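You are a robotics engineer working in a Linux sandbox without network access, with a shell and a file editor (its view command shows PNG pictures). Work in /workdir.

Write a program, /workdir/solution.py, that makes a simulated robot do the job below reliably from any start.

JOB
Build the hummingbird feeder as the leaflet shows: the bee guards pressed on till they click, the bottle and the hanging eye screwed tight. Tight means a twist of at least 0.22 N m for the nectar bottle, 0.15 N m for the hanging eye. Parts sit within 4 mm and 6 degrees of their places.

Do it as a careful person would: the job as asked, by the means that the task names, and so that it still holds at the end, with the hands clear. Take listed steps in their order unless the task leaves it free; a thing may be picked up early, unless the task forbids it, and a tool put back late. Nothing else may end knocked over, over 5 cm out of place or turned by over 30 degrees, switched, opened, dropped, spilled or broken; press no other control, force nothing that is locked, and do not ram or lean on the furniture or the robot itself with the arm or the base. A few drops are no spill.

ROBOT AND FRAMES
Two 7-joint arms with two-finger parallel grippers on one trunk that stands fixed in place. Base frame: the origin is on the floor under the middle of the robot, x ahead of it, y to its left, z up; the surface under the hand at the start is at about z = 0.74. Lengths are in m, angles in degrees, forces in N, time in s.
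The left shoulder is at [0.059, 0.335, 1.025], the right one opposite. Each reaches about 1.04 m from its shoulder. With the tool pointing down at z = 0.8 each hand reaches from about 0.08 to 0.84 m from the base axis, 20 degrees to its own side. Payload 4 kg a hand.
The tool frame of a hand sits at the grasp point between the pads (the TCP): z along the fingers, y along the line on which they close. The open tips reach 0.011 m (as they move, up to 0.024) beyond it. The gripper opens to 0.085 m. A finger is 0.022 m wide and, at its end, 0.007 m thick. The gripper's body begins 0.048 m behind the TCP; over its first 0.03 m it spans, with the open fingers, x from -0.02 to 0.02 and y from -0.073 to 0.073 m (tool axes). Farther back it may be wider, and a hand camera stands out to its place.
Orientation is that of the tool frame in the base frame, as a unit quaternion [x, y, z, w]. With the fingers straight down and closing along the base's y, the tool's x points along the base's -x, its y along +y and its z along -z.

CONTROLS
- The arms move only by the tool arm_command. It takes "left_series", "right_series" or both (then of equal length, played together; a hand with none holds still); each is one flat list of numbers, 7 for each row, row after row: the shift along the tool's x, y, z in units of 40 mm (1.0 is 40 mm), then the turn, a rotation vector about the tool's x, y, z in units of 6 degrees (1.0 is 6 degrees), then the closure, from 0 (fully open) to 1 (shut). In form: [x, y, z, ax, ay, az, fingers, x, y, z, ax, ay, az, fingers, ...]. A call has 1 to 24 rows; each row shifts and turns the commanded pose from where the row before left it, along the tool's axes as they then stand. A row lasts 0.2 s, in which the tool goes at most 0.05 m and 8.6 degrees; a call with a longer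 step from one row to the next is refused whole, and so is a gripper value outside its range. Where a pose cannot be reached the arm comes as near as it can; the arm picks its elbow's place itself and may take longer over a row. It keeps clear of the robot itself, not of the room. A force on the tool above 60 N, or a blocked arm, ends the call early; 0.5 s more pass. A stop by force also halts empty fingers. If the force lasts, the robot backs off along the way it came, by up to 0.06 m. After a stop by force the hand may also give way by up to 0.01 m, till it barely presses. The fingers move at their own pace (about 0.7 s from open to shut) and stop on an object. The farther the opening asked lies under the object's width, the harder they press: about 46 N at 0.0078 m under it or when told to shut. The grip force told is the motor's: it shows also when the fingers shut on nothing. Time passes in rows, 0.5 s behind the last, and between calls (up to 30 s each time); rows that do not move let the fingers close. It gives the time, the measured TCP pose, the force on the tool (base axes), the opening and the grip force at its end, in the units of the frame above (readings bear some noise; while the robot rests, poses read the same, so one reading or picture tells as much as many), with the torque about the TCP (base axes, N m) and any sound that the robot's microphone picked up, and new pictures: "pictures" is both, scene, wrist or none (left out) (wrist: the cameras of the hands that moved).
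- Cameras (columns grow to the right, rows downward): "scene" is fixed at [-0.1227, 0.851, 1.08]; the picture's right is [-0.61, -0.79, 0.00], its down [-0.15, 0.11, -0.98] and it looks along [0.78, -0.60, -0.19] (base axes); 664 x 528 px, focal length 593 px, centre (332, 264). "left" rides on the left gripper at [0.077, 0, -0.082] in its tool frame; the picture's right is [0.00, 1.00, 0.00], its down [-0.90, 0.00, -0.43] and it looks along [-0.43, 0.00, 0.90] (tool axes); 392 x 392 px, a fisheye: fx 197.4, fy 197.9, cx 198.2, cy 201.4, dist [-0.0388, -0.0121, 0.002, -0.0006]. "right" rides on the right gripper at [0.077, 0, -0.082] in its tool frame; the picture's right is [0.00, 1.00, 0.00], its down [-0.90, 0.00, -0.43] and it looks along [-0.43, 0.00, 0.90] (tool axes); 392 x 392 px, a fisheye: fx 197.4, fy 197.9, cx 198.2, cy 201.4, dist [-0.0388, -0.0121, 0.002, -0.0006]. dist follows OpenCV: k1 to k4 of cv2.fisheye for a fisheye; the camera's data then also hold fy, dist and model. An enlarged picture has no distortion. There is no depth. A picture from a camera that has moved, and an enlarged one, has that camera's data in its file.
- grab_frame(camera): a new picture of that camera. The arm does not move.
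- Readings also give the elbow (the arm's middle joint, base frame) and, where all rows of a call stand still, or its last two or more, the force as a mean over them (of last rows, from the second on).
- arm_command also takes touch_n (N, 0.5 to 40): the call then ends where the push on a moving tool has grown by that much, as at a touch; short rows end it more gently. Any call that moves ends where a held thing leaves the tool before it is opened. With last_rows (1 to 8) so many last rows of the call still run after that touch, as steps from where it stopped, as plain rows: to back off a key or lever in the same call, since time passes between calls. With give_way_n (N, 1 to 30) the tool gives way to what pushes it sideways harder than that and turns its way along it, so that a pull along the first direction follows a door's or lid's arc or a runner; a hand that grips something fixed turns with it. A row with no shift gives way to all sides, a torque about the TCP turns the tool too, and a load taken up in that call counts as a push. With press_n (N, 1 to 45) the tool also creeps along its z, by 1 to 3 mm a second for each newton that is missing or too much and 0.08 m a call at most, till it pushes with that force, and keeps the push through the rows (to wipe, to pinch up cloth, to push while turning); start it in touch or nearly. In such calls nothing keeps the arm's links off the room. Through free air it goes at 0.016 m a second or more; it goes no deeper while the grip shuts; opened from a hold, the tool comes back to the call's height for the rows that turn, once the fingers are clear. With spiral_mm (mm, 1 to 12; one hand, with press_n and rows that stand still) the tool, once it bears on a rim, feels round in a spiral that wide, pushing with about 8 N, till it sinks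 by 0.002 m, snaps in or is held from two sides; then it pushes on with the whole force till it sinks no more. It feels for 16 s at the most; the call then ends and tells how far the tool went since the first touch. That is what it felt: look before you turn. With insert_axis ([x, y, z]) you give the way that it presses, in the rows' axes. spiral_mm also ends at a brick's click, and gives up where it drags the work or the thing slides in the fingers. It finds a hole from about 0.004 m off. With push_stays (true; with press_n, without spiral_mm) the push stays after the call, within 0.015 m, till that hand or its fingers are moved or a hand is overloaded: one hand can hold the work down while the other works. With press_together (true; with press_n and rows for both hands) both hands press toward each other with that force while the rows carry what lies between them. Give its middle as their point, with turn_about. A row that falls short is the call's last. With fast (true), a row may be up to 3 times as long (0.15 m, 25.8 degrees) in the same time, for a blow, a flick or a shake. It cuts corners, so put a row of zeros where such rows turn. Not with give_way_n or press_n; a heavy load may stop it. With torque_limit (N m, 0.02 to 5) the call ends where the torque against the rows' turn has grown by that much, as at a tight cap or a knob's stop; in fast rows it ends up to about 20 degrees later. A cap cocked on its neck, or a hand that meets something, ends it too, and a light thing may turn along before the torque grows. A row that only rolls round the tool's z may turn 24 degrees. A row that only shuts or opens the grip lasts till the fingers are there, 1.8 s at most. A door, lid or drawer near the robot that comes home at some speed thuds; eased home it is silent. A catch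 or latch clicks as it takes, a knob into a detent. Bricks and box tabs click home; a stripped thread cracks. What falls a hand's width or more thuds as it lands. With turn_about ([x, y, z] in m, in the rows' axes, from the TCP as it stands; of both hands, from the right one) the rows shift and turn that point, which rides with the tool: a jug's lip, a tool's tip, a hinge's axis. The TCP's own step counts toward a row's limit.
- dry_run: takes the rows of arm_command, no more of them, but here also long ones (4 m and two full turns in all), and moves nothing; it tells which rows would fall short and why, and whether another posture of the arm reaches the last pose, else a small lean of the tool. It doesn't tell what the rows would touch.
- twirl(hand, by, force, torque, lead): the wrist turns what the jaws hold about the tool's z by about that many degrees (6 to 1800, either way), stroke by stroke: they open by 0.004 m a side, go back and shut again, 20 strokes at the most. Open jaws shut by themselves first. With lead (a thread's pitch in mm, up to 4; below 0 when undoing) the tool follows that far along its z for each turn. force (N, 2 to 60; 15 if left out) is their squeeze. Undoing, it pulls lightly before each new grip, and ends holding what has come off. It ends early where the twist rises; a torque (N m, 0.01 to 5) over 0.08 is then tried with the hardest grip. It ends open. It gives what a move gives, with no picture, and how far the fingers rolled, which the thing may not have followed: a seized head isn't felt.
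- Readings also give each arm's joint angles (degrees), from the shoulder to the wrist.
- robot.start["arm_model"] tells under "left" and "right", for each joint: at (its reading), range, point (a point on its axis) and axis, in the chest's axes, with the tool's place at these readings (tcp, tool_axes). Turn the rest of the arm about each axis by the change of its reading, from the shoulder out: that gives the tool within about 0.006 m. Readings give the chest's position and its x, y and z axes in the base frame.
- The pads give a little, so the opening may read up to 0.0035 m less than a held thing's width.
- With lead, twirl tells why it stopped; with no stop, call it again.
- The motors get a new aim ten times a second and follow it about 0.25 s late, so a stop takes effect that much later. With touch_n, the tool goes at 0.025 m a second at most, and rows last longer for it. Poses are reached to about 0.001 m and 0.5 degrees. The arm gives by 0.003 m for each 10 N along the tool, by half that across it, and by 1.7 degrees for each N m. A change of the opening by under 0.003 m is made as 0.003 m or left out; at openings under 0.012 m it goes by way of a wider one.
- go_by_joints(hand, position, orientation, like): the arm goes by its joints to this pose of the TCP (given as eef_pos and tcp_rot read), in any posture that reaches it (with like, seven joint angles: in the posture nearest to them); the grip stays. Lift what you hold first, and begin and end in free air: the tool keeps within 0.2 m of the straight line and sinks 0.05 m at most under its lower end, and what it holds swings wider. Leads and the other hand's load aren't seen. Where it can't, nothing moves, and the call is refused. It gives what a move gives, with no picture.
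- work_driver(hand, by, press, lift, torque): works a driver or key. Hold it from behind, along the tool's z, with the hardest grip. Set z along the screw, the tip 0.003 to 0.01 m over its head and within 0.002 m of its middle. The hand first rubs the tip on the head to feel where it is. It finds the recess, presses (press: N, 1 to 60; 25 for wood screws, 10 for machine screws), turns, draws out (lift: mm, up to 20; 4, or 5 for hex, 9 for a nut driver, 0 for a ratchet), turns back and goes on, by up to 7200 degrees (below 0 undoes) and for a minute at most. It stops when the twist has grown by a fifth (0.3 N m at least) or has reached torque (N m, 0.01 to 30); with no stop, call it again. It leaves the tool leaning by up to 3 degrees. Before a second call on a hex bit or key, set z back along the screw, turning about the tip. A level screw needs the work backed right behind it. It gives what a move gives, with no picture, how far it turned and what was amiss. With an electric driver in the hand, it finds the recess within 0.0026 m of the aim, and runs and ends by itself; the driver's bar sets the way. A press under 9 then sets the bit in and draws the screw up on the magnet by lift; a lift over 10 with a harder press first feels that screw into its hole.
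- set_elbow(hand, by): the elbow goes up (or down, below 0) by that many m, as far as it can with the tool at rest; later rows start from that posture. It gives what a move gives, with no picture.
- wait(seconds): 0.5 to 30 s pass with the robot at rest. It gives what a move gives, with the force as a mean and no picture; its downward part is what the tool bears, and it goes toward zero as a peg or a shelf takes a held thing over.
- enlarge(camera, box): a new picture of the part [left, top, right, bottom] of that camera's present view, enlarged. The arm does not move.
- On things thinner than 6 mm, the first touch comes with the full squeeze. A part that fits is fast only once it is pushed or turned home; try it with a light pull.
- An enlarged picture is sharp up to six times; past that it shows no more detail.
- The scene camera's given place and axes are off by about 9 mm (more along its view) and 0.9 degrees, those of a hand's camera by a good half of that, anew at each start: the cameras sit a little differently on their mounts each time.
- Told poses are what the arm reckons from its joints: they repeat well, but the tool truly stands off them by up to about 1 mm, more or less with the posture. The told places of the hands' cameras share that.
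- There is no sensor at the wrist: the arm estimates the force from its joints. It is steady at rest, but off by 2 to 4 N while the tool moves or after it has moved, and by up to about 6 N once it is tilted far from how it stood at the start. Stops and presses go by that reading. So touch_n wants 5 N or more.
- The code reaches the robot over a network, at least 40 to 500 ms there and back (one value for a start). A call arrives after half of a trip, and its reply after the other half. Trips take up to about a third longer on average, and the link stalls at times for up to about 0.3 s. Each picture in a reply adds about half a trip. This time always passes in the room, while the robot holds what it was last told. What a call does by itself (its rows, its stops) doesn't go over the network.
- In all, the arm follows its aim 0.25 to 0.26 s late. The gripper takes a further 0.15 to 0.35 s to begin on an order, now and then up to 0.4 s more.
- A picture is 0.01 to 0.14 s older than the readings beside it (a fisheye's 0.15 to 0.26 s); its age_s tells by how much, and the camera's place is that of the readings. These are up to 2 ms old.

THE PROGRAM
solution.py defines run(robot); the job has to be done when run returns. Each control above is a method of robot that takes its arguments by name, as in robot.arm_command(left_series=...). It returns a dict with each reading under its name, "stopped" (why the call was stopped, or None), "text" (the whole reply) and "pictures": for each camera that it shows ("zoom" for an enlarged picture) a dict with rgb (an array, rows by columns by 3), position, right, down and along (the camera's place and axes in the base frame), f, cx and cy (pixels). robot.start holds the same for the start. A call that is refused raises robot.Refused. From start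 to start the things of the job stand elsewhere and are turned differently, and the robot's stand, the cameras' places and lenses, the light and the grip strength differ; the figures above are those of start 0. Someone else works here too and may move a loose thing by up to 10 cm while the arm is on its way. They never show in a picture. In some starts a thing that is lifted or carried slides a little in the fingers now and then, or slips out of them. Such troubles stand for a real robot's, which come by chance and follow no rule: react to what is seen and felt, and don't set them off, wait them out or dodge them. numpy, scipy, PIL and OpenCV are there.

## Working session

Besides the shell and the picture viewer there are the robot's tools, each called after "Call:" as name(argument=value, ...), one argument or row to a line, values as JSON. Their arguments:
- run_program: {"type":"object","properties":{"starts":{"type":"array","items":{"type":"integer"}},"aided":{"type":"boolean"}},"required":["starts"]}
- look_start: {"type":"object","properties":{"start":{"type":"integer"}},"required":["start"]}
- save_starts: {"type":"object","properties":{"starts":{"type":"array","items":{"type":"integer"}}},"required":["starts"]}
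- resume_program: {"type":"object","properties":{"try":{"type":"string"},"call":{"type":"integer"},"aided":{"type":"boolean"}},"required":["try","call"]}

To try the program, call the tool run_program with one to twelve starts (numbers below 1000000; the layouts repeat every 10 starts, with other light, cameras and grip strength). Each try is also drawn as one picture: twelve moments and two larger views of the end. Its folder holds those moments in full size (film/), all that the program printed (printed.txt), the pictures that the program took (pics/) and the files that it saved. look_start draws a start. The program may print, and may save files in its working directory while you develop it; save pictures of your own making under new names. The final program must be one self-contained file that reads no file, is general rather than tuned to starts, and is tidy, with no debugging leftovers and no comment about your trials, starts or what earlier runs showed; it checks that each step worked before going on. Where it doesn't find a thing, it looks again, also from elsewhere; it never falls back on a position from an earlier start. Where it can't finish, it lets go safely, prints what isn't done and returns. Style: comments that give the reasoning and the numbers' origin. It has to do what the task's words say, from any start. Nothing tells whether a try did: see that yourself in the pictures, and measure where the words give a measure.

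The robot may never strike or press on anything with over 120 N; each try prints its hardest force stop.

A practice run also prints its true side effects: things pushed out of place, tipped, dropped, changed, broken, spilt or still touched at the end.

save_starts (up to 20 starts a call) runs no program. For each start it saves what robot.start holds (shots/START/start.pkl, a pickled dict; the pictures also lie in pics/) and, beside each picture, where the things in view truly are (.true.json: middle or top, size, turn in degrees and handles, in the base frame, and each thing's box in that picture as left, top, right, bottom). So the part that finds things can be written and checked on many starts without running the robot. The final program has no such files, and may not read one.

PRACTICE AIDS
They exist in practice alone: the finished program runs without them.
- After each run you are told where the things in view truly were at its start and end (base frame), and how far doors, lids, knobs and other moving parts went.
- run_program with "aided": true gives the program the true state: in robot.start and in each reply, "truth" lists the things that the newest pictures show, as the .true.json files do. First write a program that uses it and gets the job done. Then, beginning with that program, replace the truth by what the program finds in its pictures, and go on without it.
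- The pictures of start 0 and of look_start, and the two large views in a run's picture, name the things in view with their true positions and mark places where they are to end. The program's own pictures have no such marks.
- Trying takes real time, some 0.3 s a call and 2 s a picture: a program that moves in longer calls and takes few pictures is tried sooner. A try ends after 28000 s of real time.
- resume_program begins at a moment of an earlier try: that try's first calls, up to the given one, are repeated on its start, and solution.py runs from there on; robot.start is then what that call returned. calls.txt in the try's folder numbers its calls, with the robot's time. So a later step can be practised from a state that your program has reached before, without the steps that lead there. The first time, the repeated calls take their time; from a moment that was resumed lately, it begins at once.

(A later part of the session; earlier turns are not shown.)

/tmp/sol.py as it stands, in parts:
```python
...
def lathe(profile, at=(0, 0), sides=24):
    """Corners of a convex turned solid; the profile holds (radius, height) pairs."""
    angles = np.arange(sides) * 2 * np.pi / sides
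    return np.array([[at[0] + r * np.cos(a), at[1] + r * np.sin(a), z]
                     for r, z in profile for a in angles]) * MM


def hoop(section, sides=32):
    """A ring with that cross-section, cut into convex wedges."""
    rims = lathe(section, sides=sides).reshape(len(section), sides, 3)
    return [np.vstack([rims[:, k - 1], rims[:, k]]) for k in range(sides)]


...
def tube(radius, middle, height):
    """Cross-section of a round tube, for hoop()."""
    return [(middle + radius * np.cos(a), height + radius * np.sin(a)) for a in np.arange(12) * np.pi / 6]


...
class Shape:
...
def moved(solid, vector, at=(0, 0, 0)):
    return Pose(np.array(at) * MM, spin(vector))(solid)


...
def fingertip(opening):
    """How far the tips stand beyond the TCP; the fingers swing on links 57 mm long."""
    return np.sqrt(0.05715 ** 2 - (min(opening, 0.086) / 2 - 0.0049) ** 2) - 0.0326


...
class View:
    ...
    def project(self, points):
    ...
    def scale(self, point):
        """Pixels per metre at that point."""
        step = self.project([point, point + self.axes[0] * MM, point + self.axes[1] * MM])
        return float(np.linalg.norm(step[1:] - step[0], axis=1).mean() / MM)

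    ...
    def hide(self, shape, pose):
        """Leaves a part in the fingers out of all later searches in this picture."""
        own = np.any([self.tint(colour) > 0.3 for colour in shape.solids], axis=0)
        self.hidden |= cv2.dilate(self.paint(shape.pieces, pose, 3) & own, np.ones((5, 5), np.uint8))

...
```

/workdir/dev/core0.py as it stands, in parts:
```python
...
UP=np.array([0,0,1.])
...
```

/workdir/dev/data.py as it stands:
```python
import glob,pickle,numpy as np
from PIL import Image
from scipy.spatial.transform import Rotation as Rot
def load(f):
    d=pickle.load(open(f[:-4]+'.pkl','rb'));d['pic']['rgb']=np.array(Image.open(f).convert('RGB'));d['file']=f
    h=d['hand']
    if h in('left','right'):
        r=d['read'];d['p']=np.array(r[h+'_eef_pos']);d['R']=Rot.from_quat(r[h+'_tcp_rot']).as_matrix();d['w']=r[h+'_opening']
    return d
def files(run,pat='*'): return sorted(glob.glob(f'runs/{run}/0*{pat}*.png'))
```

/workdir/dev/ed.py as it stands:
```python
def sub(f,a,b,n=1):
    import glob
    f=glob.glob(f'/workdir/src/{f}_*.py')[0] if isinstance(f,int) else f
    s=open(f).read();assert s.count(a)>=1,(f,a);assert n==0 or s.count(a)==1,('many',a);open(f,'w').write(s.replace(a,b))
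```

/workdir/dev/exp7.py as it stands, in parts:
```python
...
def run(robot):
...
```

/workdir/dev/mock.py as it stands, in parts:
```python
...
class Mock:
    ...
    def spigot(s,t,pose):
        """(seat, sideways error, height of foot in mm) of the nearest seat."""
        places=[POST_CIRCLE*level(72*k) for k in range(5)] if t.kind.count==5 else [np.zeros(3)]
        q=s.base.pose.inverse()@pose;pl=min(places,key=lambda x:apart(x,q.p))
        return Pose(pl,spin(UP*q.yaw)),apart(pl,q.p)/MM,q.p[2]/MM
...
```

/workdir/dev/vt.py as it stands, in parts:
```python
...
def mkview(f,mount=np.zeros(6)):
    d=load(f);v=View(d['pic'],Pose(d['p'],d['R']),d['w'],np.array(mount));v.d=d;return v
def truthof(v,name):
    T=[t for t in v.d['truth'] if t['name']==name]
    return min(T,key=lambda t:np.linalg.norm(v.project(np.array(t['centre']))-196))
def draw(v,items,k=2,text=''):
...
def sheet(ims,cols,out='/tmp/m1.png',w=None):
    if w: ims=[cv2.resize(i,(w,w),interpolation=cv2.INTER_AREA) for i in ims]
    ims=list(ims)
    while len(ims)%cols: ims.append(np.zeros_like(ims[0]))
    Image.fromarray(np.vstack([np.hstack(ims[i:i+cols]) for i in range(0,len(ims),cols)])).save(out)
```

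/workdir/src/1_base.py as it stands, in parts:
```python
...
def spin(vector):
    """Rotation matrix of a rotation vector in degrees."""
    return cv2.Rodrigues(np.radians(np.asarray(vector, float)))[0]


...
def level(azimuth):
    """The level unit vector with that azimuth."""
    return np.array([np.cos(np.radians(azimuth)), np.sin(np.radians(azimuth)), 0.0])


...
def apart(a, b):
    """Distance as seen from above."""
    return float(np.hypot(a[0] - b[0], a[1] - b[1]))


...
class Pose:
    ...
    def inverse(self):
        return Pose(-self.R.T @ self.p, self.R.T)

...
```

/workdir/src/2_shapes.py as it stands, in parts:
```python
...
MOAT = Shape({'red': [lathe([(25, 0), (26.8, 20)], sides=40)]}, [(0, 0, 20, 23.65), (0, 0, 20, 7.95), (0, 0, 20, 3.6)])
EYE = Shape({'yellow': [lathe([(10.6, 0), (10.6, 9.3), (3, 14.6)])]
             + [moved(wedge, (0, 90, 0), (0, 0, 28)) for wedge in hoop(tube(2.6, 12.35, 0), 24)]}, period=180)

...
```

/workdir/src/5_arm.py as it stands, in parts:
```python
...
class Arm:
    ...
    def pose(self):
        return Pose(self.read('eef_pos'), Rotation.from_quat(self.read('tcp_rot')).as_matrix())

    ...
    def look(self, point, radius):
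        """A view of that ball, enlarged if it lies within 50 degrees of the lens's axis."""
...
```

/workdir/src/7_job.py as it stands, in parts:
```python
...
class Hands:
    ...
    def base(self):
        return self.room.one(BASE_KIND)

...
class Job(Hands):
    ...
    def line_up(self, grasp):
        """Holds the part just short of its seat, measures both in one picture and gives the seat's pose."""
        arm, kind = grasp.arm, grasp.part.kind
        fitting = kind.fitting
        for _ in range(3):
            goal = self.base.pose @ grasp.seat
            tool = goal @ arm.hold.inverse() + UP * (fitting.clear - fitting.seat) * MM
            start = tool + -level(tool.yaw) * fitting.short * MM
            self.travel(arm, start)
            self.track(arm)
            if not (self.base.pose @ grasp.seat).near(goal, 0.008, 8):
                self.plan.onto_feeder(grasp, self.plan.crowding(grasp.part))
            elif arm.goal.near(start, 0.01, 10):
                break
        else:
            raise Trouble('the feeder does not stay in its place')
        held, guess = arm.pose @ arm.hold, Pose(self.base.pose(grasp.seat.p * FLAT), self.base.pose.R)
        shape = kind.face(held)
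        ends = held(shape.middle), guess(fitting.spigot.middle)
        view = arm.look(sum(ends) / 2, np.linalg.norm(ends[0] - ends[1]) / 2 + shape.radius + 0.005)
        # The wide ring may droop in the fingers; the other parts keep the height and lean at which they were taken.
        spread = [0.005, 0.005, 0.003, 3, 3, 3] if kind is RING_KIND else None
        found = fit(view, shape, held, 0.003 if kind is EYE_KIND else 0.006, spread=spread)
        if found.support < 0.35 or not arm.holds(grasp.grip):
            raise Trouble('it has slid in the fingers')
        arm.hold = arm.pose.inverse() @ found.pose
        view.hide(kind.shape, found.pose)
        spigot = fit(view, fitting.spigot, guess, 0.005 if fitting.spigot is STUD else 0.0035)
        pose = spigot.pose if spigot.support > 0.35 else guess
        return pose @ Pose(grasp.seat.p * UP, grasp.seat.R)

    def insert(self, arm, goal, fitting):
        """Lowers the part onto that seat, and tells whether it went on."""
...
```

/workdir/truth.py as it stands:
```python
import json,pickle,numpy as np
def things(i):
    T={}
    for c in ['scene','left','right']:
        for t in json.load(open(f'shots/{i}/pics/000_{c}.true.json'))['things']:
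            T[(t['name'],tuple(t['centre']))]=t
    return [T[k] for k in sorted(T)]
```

View /tmp/m1.png

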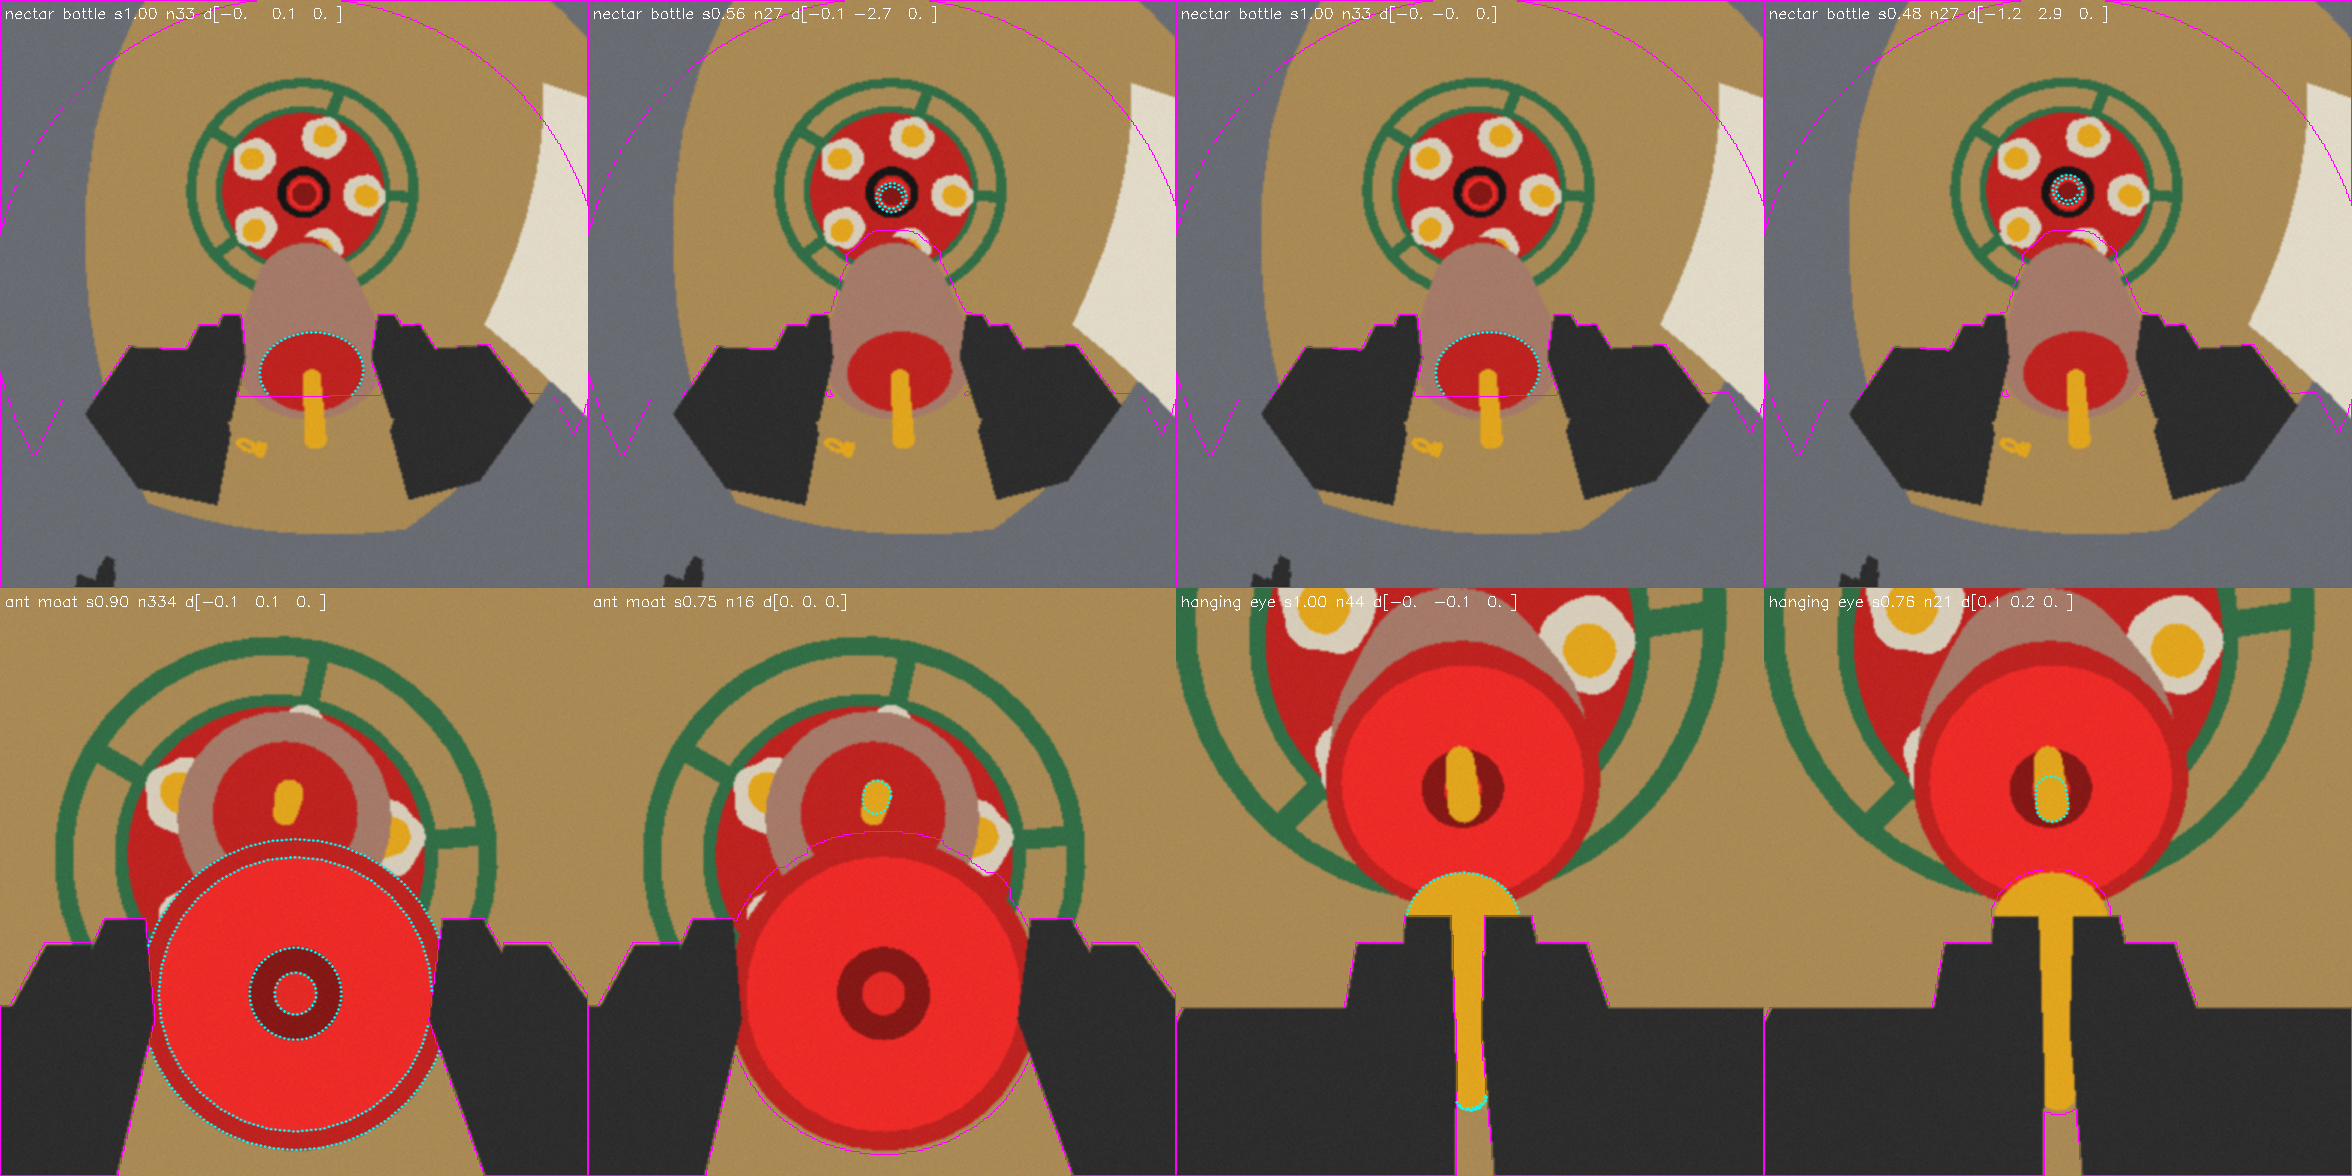

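```bash
cd /workdir; cat > dev/t_post.py <<'EOF'
import sys;sys.path[:0]=['/workdir/dev','/workdir']
from vt import *
M=pickle.load(open('dev/mounts3.pkl','rb'));ims=[]
for s in (41,42,43,44,45,46,47):
  for pat,kind,name in (('flower_before',FLOWER_KIND,'feeder flower'),('guard_before',GUARD_KIND,'bee guard')):
    for f in files(f'011_start{s}',pat)[:3]:
        if (s,'left') not in M: continue
        v=mkview(f,M[s,'left']);b=truthof(v,'feeder base');base=Pose(np.array([*b['centre'][:2],TABLE]),spin(UP*(b['yaw']-18)))
        t=min([t for t in v.d['truth'] if t['name']==name],key=lambda t:np.linalg.norm(t['centre']-v.tool.p))
        held=Pose(np.array([*t['centre'][:2],t['foot_top_z'][0]]),spin(UP*(t['yaw']-18)))
        g=fit(v,kind.shape,held,0.006);v.hide(kind.shape,g.pose)
        posts=[base(POST_CIRCLE*level(72*k)) for k in range(5)];p=min(posts,key=lambda p:apart(p,held.p+level(v.tool.yaw)*0.022))
        q=fit(v,POST,Pose(p+np.random.normal(0,0.001,3)*FLAT),0.0035)
        txt=f'{s} {g.support:.2f} {((g.pose.p-held.p)[:2]*1e3).round(1)} {q.support:.2f} {((q.pose.p-p)[:2]*1e3).round(1)}';print(pat,txt,int(v.scale(p)))
        ims.append(draw(v,[(kind.shape,g.pose),(POST,q.pose)],text=txt))
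sheet(ims[::2][:12],4,w=500)
EOF
python3 dev/t_post.py
```

```text
flower_before 41 0.62 [0.5 0.2] 0.98 [ 0.6 -0.5] 3581
flower_before 41 0.83 [-0.5 -0.3] 0.90 [-0.2 -0. ] 3396
flower_before 41 0.78 [-0.3  0. ] 1.00 [-0.3 -0.3] 3429
guard_before 41 0.53 [-1.3  1.2] 0.96 [0.  0.1] 3437
guard_before 41 0.57 [-0.7  0.1] 0.88 [-0.7  0.4] 3377
guard_before 41 0.74 [-0.6 -0.1] 0.92 [ 0.1 -0.4] 3320
flower_before 44 0.84 [-0.2  0.1] 0.94 [-0.6 -0.6] 3544
flower_before 44 0.92 [-0.5 -0.6] 0.93 [-0.5 -0.8] 3390
flower_before 44 0.84 [-1.   0.1] 0.96 [ 0.1 -0.7] 3419
guard_before 44 0.66 [-0.  -0.2] 0.85 [ 0.2 -0.7] 3551
guard_before 44 0.52 [-0.9  1.2] 0.88 [ 0.3 -0.8] 3393
guard_before 44 0.71 [-0.5 -0.1] 0.96 [ 0.3 -0.7] 3398
flower_before 46 0.82 [-1.3 -0.3] 0.80 [-0.9 -0.4] 3204
flower_before 46 0.86 [-0.8  0.4] 0.93 [-1.   0.7] 3123
flower_before 46 0.89 [-0.3 -0. ] 0.97 [-0.3  0.4] 3133
guard_before 46 0.55 [-1.4  1. ] 0.91 [-0.6 -0.1] 3177
guard_before 46 0.66 [-1.   0.8] 0.89 [-0.7  0.4] 3136
guard_before 46 0.72 [-0.8 -0.2] 0.98 [-1.2  0.1] 3132
flower_before 47 0.83 [-0.7 -0.3] 0.88 [-0.2 -0.7] 3572
flower_before 47 0.87 [ 0.1 -0.5] 0.94 [-0.2 -0.6] 3390
flower_before 47 0.87 [-0.2 -0.5] 0.87 [-0.4 -0.7] 3428
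guard_before 47 0.67 [-0.3 -0.2] 0.88 [-0.2 -1. ] 3568
guard_before 47 0.71 [-0.1 -0.4] 0.94 [-0.6 -0. ] 3357
guard_before 47 0.67 [ 0.1 -0.5] 0.96 [-0.4 -0.4] 3431
```

View /tmp/m1.png

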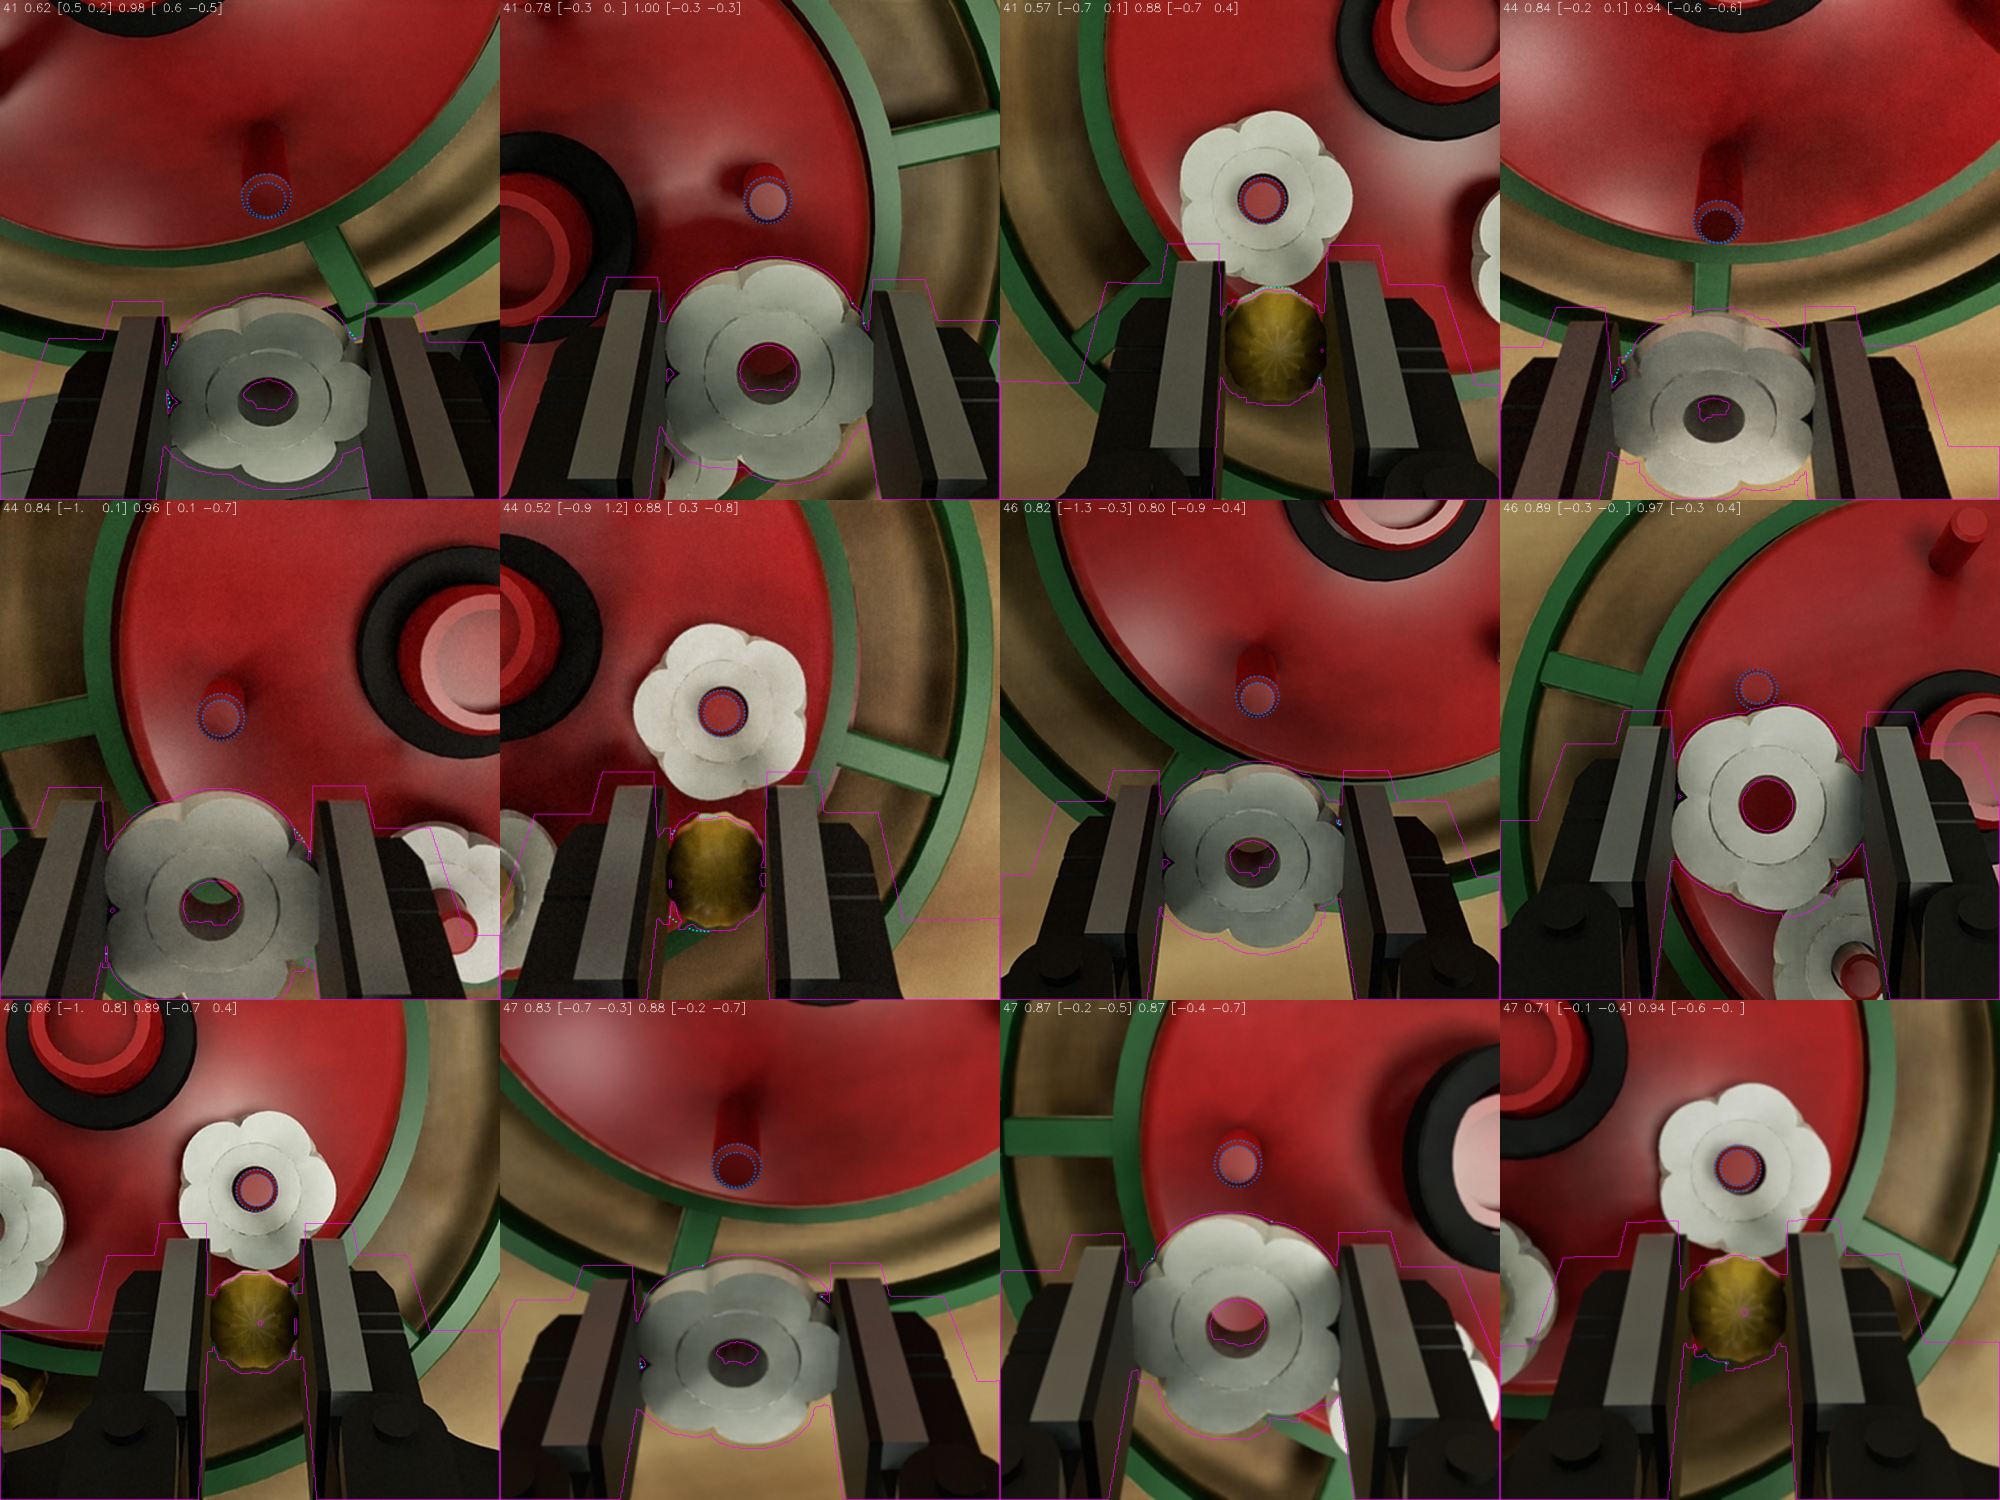

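```bash
cd /workdir; cat > dev/t_post2.py <<'EOF'
import sys;sys.path[:0]=['/workdir/dev','/workdir']
from vt import *
M=pickle.load(open('dev/mounts3.pkl','rb'));ims=[]
print(M.keys())
for s in (41,42,43,44,45,46,47):
  for pat,kind,name in (('flower_before',FLOWER_KIND,'feeder flower'),('guard_grip',GUARD_KIND,'bee guard'),('guard_before',GUARD_KIND,'bee guard'),('guard_over',GUARD_KIND,'bee guard')):
    out=[]
    for f in files(f'011_start{s}',pat)[:3]:
        if (s,'left') not in M: continue
        v=mkview(f,M[s,'left'])
        t=min([t for t in v.d['truth'] if t['name']==name],key=lambda t:np.linalg.norm(t['centre']-v.tool.p))
        held=Pose(np.array([*t['centre'][:2],t['foot_top_z'][0]]),spin(UP*(t['yaw']-18)))
        g=fit(v,kind.shape,held,0.006);h=v.tool.inverse()
        out.append(f'{g.support:.2f} y={h(g.pose.p)[1]*1e3:.1f}/{h(held.p)[1]*1e3:.1f} dx={(g.pose.p-held.p)@level(v.tool.yaw)*1e3:.1f} t{t["tilt"]}')
        if pat=='guard_before':
            c=v.project(held(GUARD.middle));im=draw(v,[(kind.shape,g.pose)],4);x,y=(c*4).astype(int);im=np.pad(im,((240,240),(240,240),(0,0)));ims.append(im[y:y+480,x:x+480])
    if out: print(s,pat,' | '.join(out))
sheet(ims[:12],4,w=400)
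EOF
python3 dev/t_post2.py
```

```text
dict_keys([(40, 'right'), (41, 'right'), (41, 'left'), (42, 'right'), (42, 'left'), (43, 'right'), (43, 'left'), (44, 'right'), (44, 'left'), (45, 'right'), (45, 'left'), (46, 'right'), (46, 'left'), (47, 'right'), (47, 'left'), (48, 'right'), (49, 'right')])
41 flower_before 0.62 y=0.7/1.0 dx=0.4 t0 | 0.83 y=0.5/0.1 dx=-0.5 t0 | 0.78 y=0.6/0.5 dx=-0.3 t0
41 guard_grip 0.71 y=0.1/0.3 dx=-0.2 t0 | 0.67 y=0.4/-0.0 dx=0.6 t0 | 0.69 y=0.6/0.0 dx=-1.0 t0
41 guard_before 0.53 y=-0.7/0.2 dx=-1.5 t0 | 0.57 y=0.4/0.5 dx=-0.7 t0 | 0.74 y=0.6/0.3 dx=-0.6 t0
41 guard_over 0.51 y=-0.3/-0.1 dx=-0.2 t0 | 0.51 y=0.7/0.7 dx=-1.3 t0 | 0.50 y=0.9/0.2 dx=-1.3 t0
44 flower_before 0.84 y=1.5/1.6 dx=-0.2 t0 | 0.92 y=0.8/0.1 dx=-0.4 t2 | 0.84 y=0.9/1.0 dx=-1.0 t2
44 guard_grip 0.63 y=0.4/0.4 dx=-0.7 t0 | 0.59 y=-0.7/0.1 dx=-0.4 t0 | 0.74 y=0.2/0.0 dx=0.2 t0
44 guard_before 0.66 y=0.5/0.3 dx=0.0 t0 | 0.52 y=-0.6/0.4 dx=-1.1 t0 | 0.71 y=0.9/0.8 dx=-0.5 t0
44 guard_over 0.56 y=0.9/1.1 dx=0.0 t0 | 0.40 y=0.5/0.1 dx=-1.9 t0 | 0.34 y=2.2/0.7 dx=0.1 t0
46 flower_before 0.82 y=0.2/-0.5 dx=-1.2 t0 | 0.86 y=0.2/0.3 dx=-0.9 t1 | 0.89 y=-0.2/-0.3 dx=-0.3 t0
46 guard_grip 0.54 y=-0.3/-0.1 dx=-0.3 t0 | 0.67 y=-0.1/0.3 dx=-0.9 t0 | 0.62 y=-0.3/-0.5 dx=-0.8 t1
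46 guard_before 0.55 y=0.2/0.8 dx=-1.6 t0 | 0.66 y=0.1/0.4 dx=-1.2 t1 | 0.72 y=0.2/-0.1 dx=-0.8 t1
46 guard_over 0.65 y=-1.0/-0.6 dx=-1.0 t0 | 0.42 y=-0.4/0.3 dx=-0.8 t1 | 0.47 y=-0.5/-0.0 dx=-0.8 t1
47 flower_before 0.83 y=0.9/0.5 dx=-0.6 t0 | 0.87 y=1.3/0.9 dx=0.2 t0 | 0.87 y=0.9/0.3 dx=-0.1 t0
47 guard_grip 0.59 y=0.7/0.0 dx=0.4 t0 | 0.80 y=0.4/-0.0 dx=-0.4 t0 | 0.72 y=0.6/-0.2 dx=0.6 t0
47 guard_before 0.67 y=0.4/0.2 dx=-0.2 t0 | 0.71 y=0.6/0.2 dx=-0.0 t0 | 0.67 y=0.6/0.1 dx=0.2 t0
47 guard_over 0.58 y=0.6/0.0 dx=-0.9 t0 | 0.41 y=0.8/0.5 dx=0.5 t0 | 0.48 y=1.5/0.5 dx=-0.1 t0
```

View /tmp/m1.png

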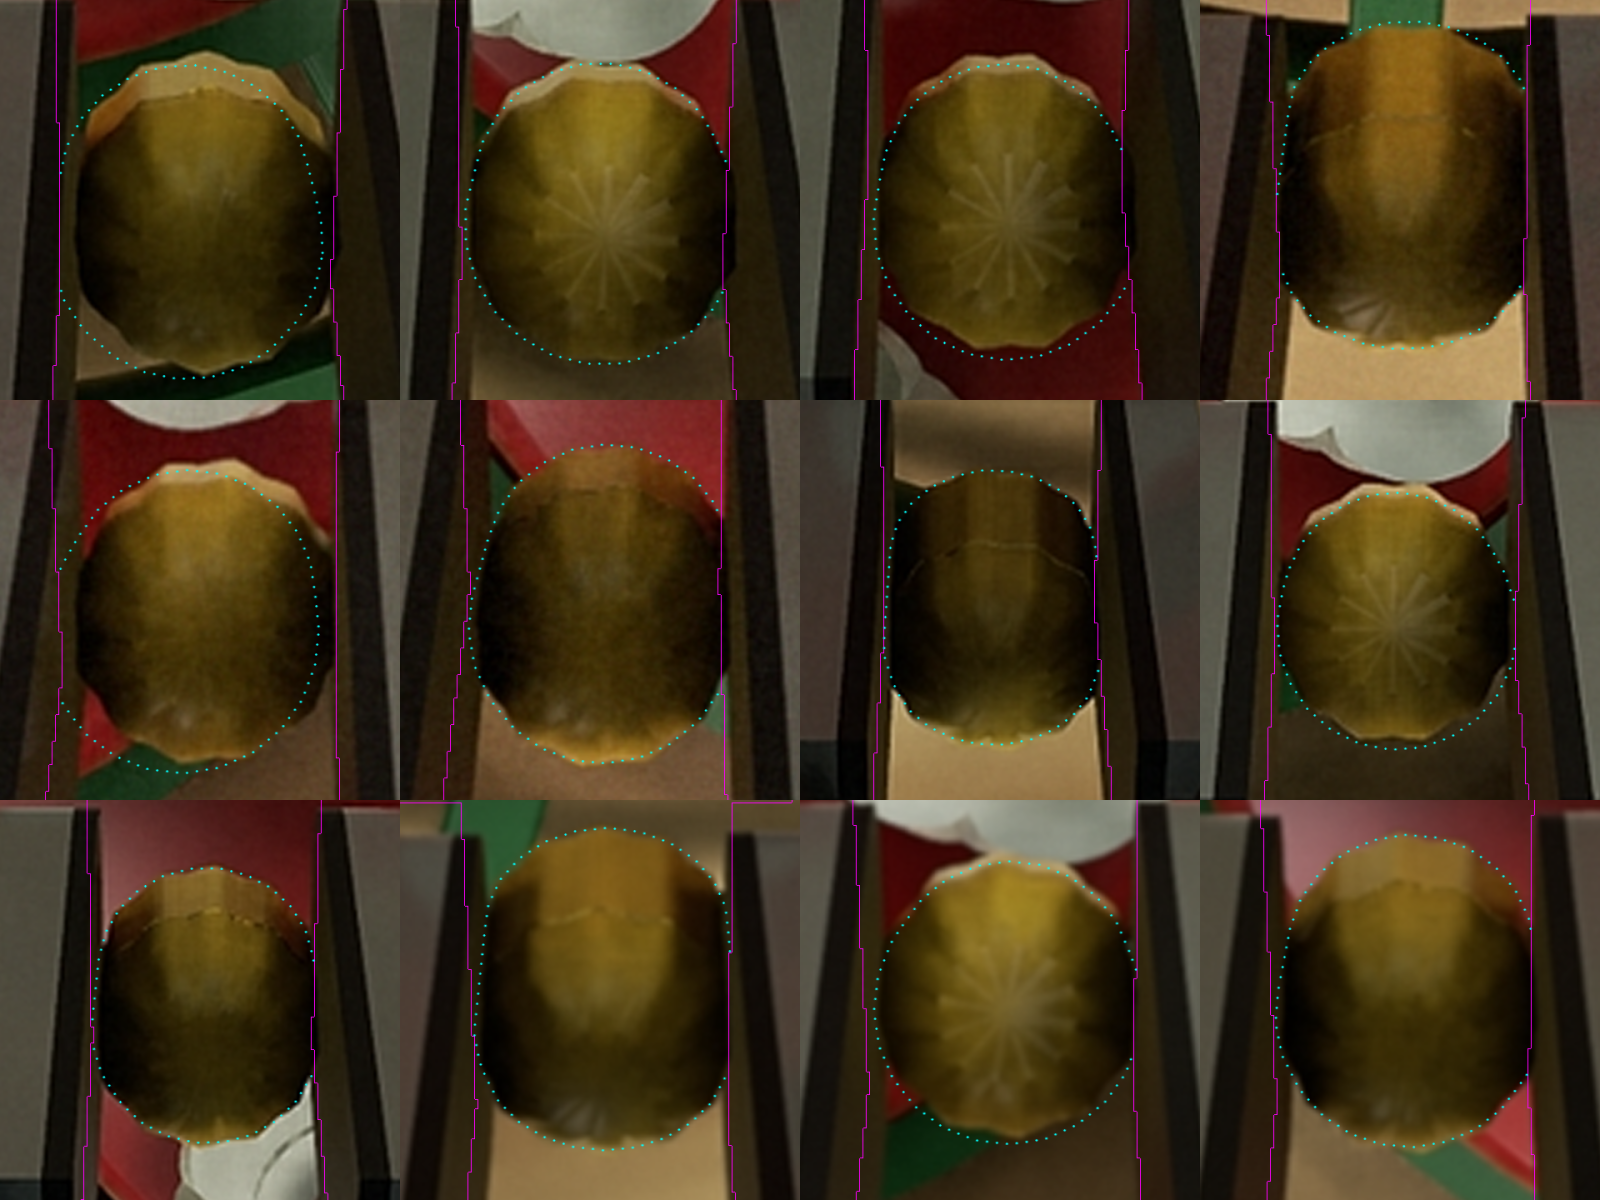

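```bash
cd /workdir; python3 - <<'EOF'
import sys;sys.path.insert(0,'/workdir/dev')
from ed import sub
sub(2,"GUARD = Shape({'yellow': [lathe([(7.6, 0), (7.6, 10.3), (7.1, 12), (4.3, 14), (1.5, 15)])]})",
"""DOME = lathe([(7.6, 0), (7.6, 10.3), (7.1, 12), (4.3, 14), (1.5, 15)])
GUARD = Shape({'yellow': [DOME], 'shade': [DOME]})   # its glossy rim loses its colour, but not its edge""")
EOF
python3 dev/t_post2.py | grep guard
```

```text
41 guard_grip 0.84 y=0.6/0.3 dx=-0.3 t0 | 0.87 y=0.5/-0.0 dx=0.3 t0 | 0.81 y=0.4/0.0 dx=-0.5 t0
41 guard_before 0.77 y=0.6/0.2 dx=-0.7 t0 | 0.74 y=0.4/0.5 dx=-0.5 t0 | 0.76 y=0.5/0.3 dx=0.0 t0
41 guard_over 0.73 y=0.3/-0.1 dx=0.1 t0 | 0.68 y=0.6/0.7 dx=-0.3 t0 | 0.62 y=0.9/0.2 dx=-0.9 t0
44 guard_grip 0.78 y=0.3/0.4 dx=-0.8 t0 | 0.78 y=0.3/0.1 dx=-0.4 t0 | 0.84 y=0.2/0.0 dx=0.0 t0
44 guard_before 0.80 y=0.5/0.3 dx=0.1 t0 | 0.71 y=0.8/0.4 dx=-0.4 t0 | 0.79 y=1.0/0.8 dx=-0.6 t0
44 guard_over 0.78 y=1.0/1.1 dx=-0.0 t0 | 0.64 y=0.7/0.1 dx=-0.5 t0 | 0.67 y=0.7/0.7 dx=-0.2 t0
46 guard_grip 0.74 y=-0.3/-0.1 dx=-0.4 t0 | 0.79 y=-0.1/0.3 dx=-0.7 t0 | 0.74 y=-0.2/-0.5 dx=-0.9 t1
46 guard_before 0.73 y=0.3/0.8 dx=-1.6 t0 | 0.67 y=-0.1/0.4 dx=-0.8 t1 | 0.80 y=0.4/-0.1 dx=-0.8 t1
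46 guard_over 0.73 y=-0.1/-0.6 dx=-1.0 t0 | 0.75 y=-0.5/0.3 dx=-0.5 t1 | 0.70 y=-0.1/-0.0 dx=-0.9 t1
47 guard_grip 0.76 y=0.7/0.0 dx=0.3 t0 | 0.87 y=0.4/-0.0 dx=-0.5 t0 | 0.79 y=0.7/-0.2 dx=0.5 t0
47 guard_before 0.81 y=0.4/0.2 dx=-0.2 t0 | 0.69 y=0.6/0.2 dx=0.2 t0 | 0.77 y=0.6/0.1 dx=0.2 t0
47 guard_over 0.73 y=0.8/0.0 dx=-0.6 t0 | 0.70 y=0.9/0.5 dx=0.5 t0 | 0.74 y=1.1/0.5 dx=-0.0 t0
```

View /tmp/m1.png

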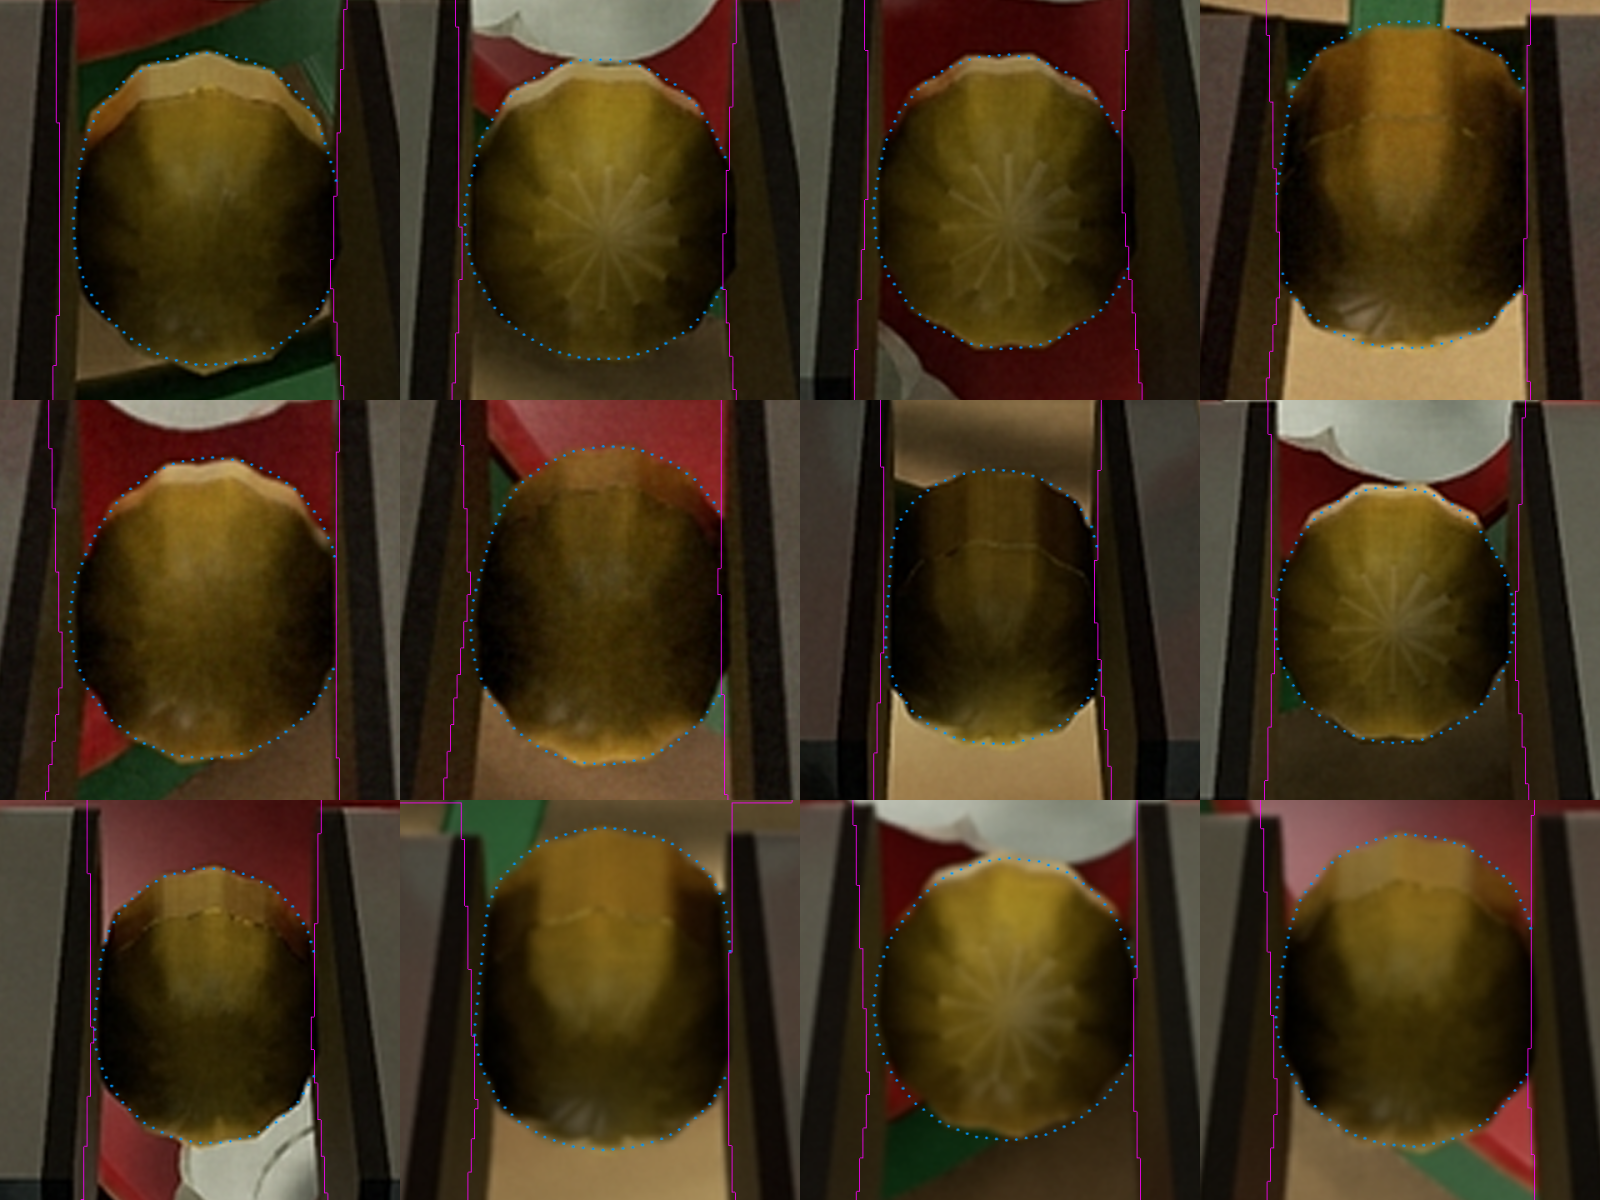

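```bash
cd /workdir; ls runs/011_start41 | grep -v -E "png|pkl"; ls runs/011_start41/pics | head; ls runs/011_start41/pics | wc -l; head -20 runs/011_start41/calls.txt; cat runs/011_start41/printed.txt | head; python3 - <<'EOF'
import sys;sys.path.insert(0,'/workdir/dev')
from ed import sub
sub(2,"""EYE = Shape({'yellow': [lathe([(10.6, 0), (10.6, 9.3), (3, 14.6)])]
             + [moved(wedge, (0, 90, 0), (0, 0, 28)) for wedge in hoop(tube(2.6, 12.35, 0), 24)]}, period=180)""",
"""NUT = lathe([(10.6, 0), (10.6, 9.3), (3, 14.6)])
EYE = Shape({'yellow': [NUT] + [moved(wedge, (0, 90, 0), (0, 0, 28)) for wedge in hoop(tube(2.6, 12.35, 0), 24)],
             'shade': [NUT]}, period=180)""")
sub(7,"""        ends = held(shape.middle), guess(fitting.spigot.middle)
        view = arm.look(sum(ends) / 2, np.linalg.norm(ends[0] - ends[1]) / 2 + shape.radius + 0.005)
""","""        view = arm.look(held(shape.middle), shape.radius + 0.008)
""")
sub(7,"""        view.hide(kind.shape, found.pose)
        spigot""","""        view = arm.look(guess(fitting.spigot.middle), 0.06 if kind is RING_KIND else 0.025)
        view.hide(kind.shape, found.pose)
        spigot""")
sub(7,"measures both in one picture and","measures both from that one place and")
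EOF
python3 dev/t_det.py 41 42 43 44 45 46 47
cat > /tmp/t2.py <<'EOF'
import sys;sys.path.insert(0,'/workdir/dev')
import mock as M
from mock import *
og=Mock.fingers
def f(s,h,w):
    og(s,h,w)
    if abs(w-0.008)<1e-4 and not h.held:
        g=[t for t in s.things if t.kind is GASKET_KIND][0];print(h.pose.inverse()(g.pose.p),h.pose.p,h.pose.lean,fingertip(0.02));raise SystemExit
Mock.fingers=f
run(Mock(3))
EOF
python3 /tmp/t2.py | tail -2
```

```text
calls.txt
film
log.txt
pics
printed.txt
solution.py
000_left.json
000_left.png
000_right.json
000_right.png
000_scene.json
000_scene.png
003_right.json
003_right.png
004_zoom.json
004_zoom.png
188
1 9.4 s go_by_joints
2 9.5 s grab_frame
3 9.9 s enlarge
4 10.3 s enlarge
5 10.6 s enlarge
6 11.0 s enlarge
7 12.8 s arm_command
8 13.0 s enlarge
9 17.0 s arm_command
10 17.1 s enlarge
11 20.2 s arm_command
12 20.4 s enlarge
13 23.4 s arm_command
14 23.6 s enlarge
15 30.0 s arm_command
16 34.9 s arm_command
17 38.3 s arm_command
18 38.5 s enlarge
19 44.3 s arm_command
20 50.0 s arm_command
41 16 ['left', 'right'] 0.5 3.8 bas4/1 bot5/90,0 eye4/105,1 flo2/0 flo2/0 flo3/0 flo4/0 flo5/-1 gas2 gua2 gua3 gua3 gua3 gua5 moa2 rin4/0
42 17 ['left', 'right'] 0.4 4.0 bas2/-0 bot0/90,-0 eye2/105,1 flo1/-0 flo2/-0 flo2/1 flo4/-0 flo4/-3 flo46/-22 gas1 gua0 gua0 gua2 gua3 gua4 moa3 rin2/-0
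43 16 ['left', 'right'] 0.5 3.0 bas4/-0 bot5/90,1 eye2/105,1 flo1/1 flo2/1 flo2/2 flo3/1 flo5/1 gas1 gua1 gua2 gua3 gua3 gua3 moa6 rin2/0
44 16 ['left', 'right'] 0.4 3.5 bas3/-1 bot2/90,0 eye6/105,3 flo1/1 flo3/-0 flo3/1 flo4/1 flo5/0 gas1 gua1 gua2 gua2 gua3 gua5 moa4 rin4/0
45 16 ['left', 'right'] 0.4 4.5 bas1/1 bot2/90,0 eye4/105,-4 flo1/-0 flo1/-2 flo1/1 flo2/1 flo2/2 gas1 gua1 gua2 gua2 gua2 gua2 moa2 rin2/0
46 16 ['left', 'right'] 0.4 4.4 bas1/-0 bot1/90,0 eye4/105,1 flo3/-1 flo3/-1 flo3/0 flo3/0 flo4/-0 gas1 gua2 gua2 gua3 gua3 gua3 moa3 rin3/-0
47 16 ['left', 'right'] 0.4 4.3 bas2/0 bot1/90,0 eye2/105,2 flo1/1 flo2/-0 flo2/1 flo4/-0 flo4/2 gas1 gua1 gua1 gua2 gua3 gua3 moa2 rin3/-0Traceback (most recent call last):
  File "/tmp/t2.py", line 10, in <module>
    run(Mock(3))
        ~~~~^^^
  File "/workdir/dev/mock.py", line 49, in __init__
    s.sounds=[];s.warned=set();s.start=s.reply();s.start['pictures']={n:s.render(n) for n in s.h};s.t0=time.process_time()
                                                                        ~~~~~~~~^^^
  File "/workdir/dev/mock.py", line 85, in render
    items.append((z,P,COL[c]))
                      ~~~^^^
KeyError: 'shade'
```

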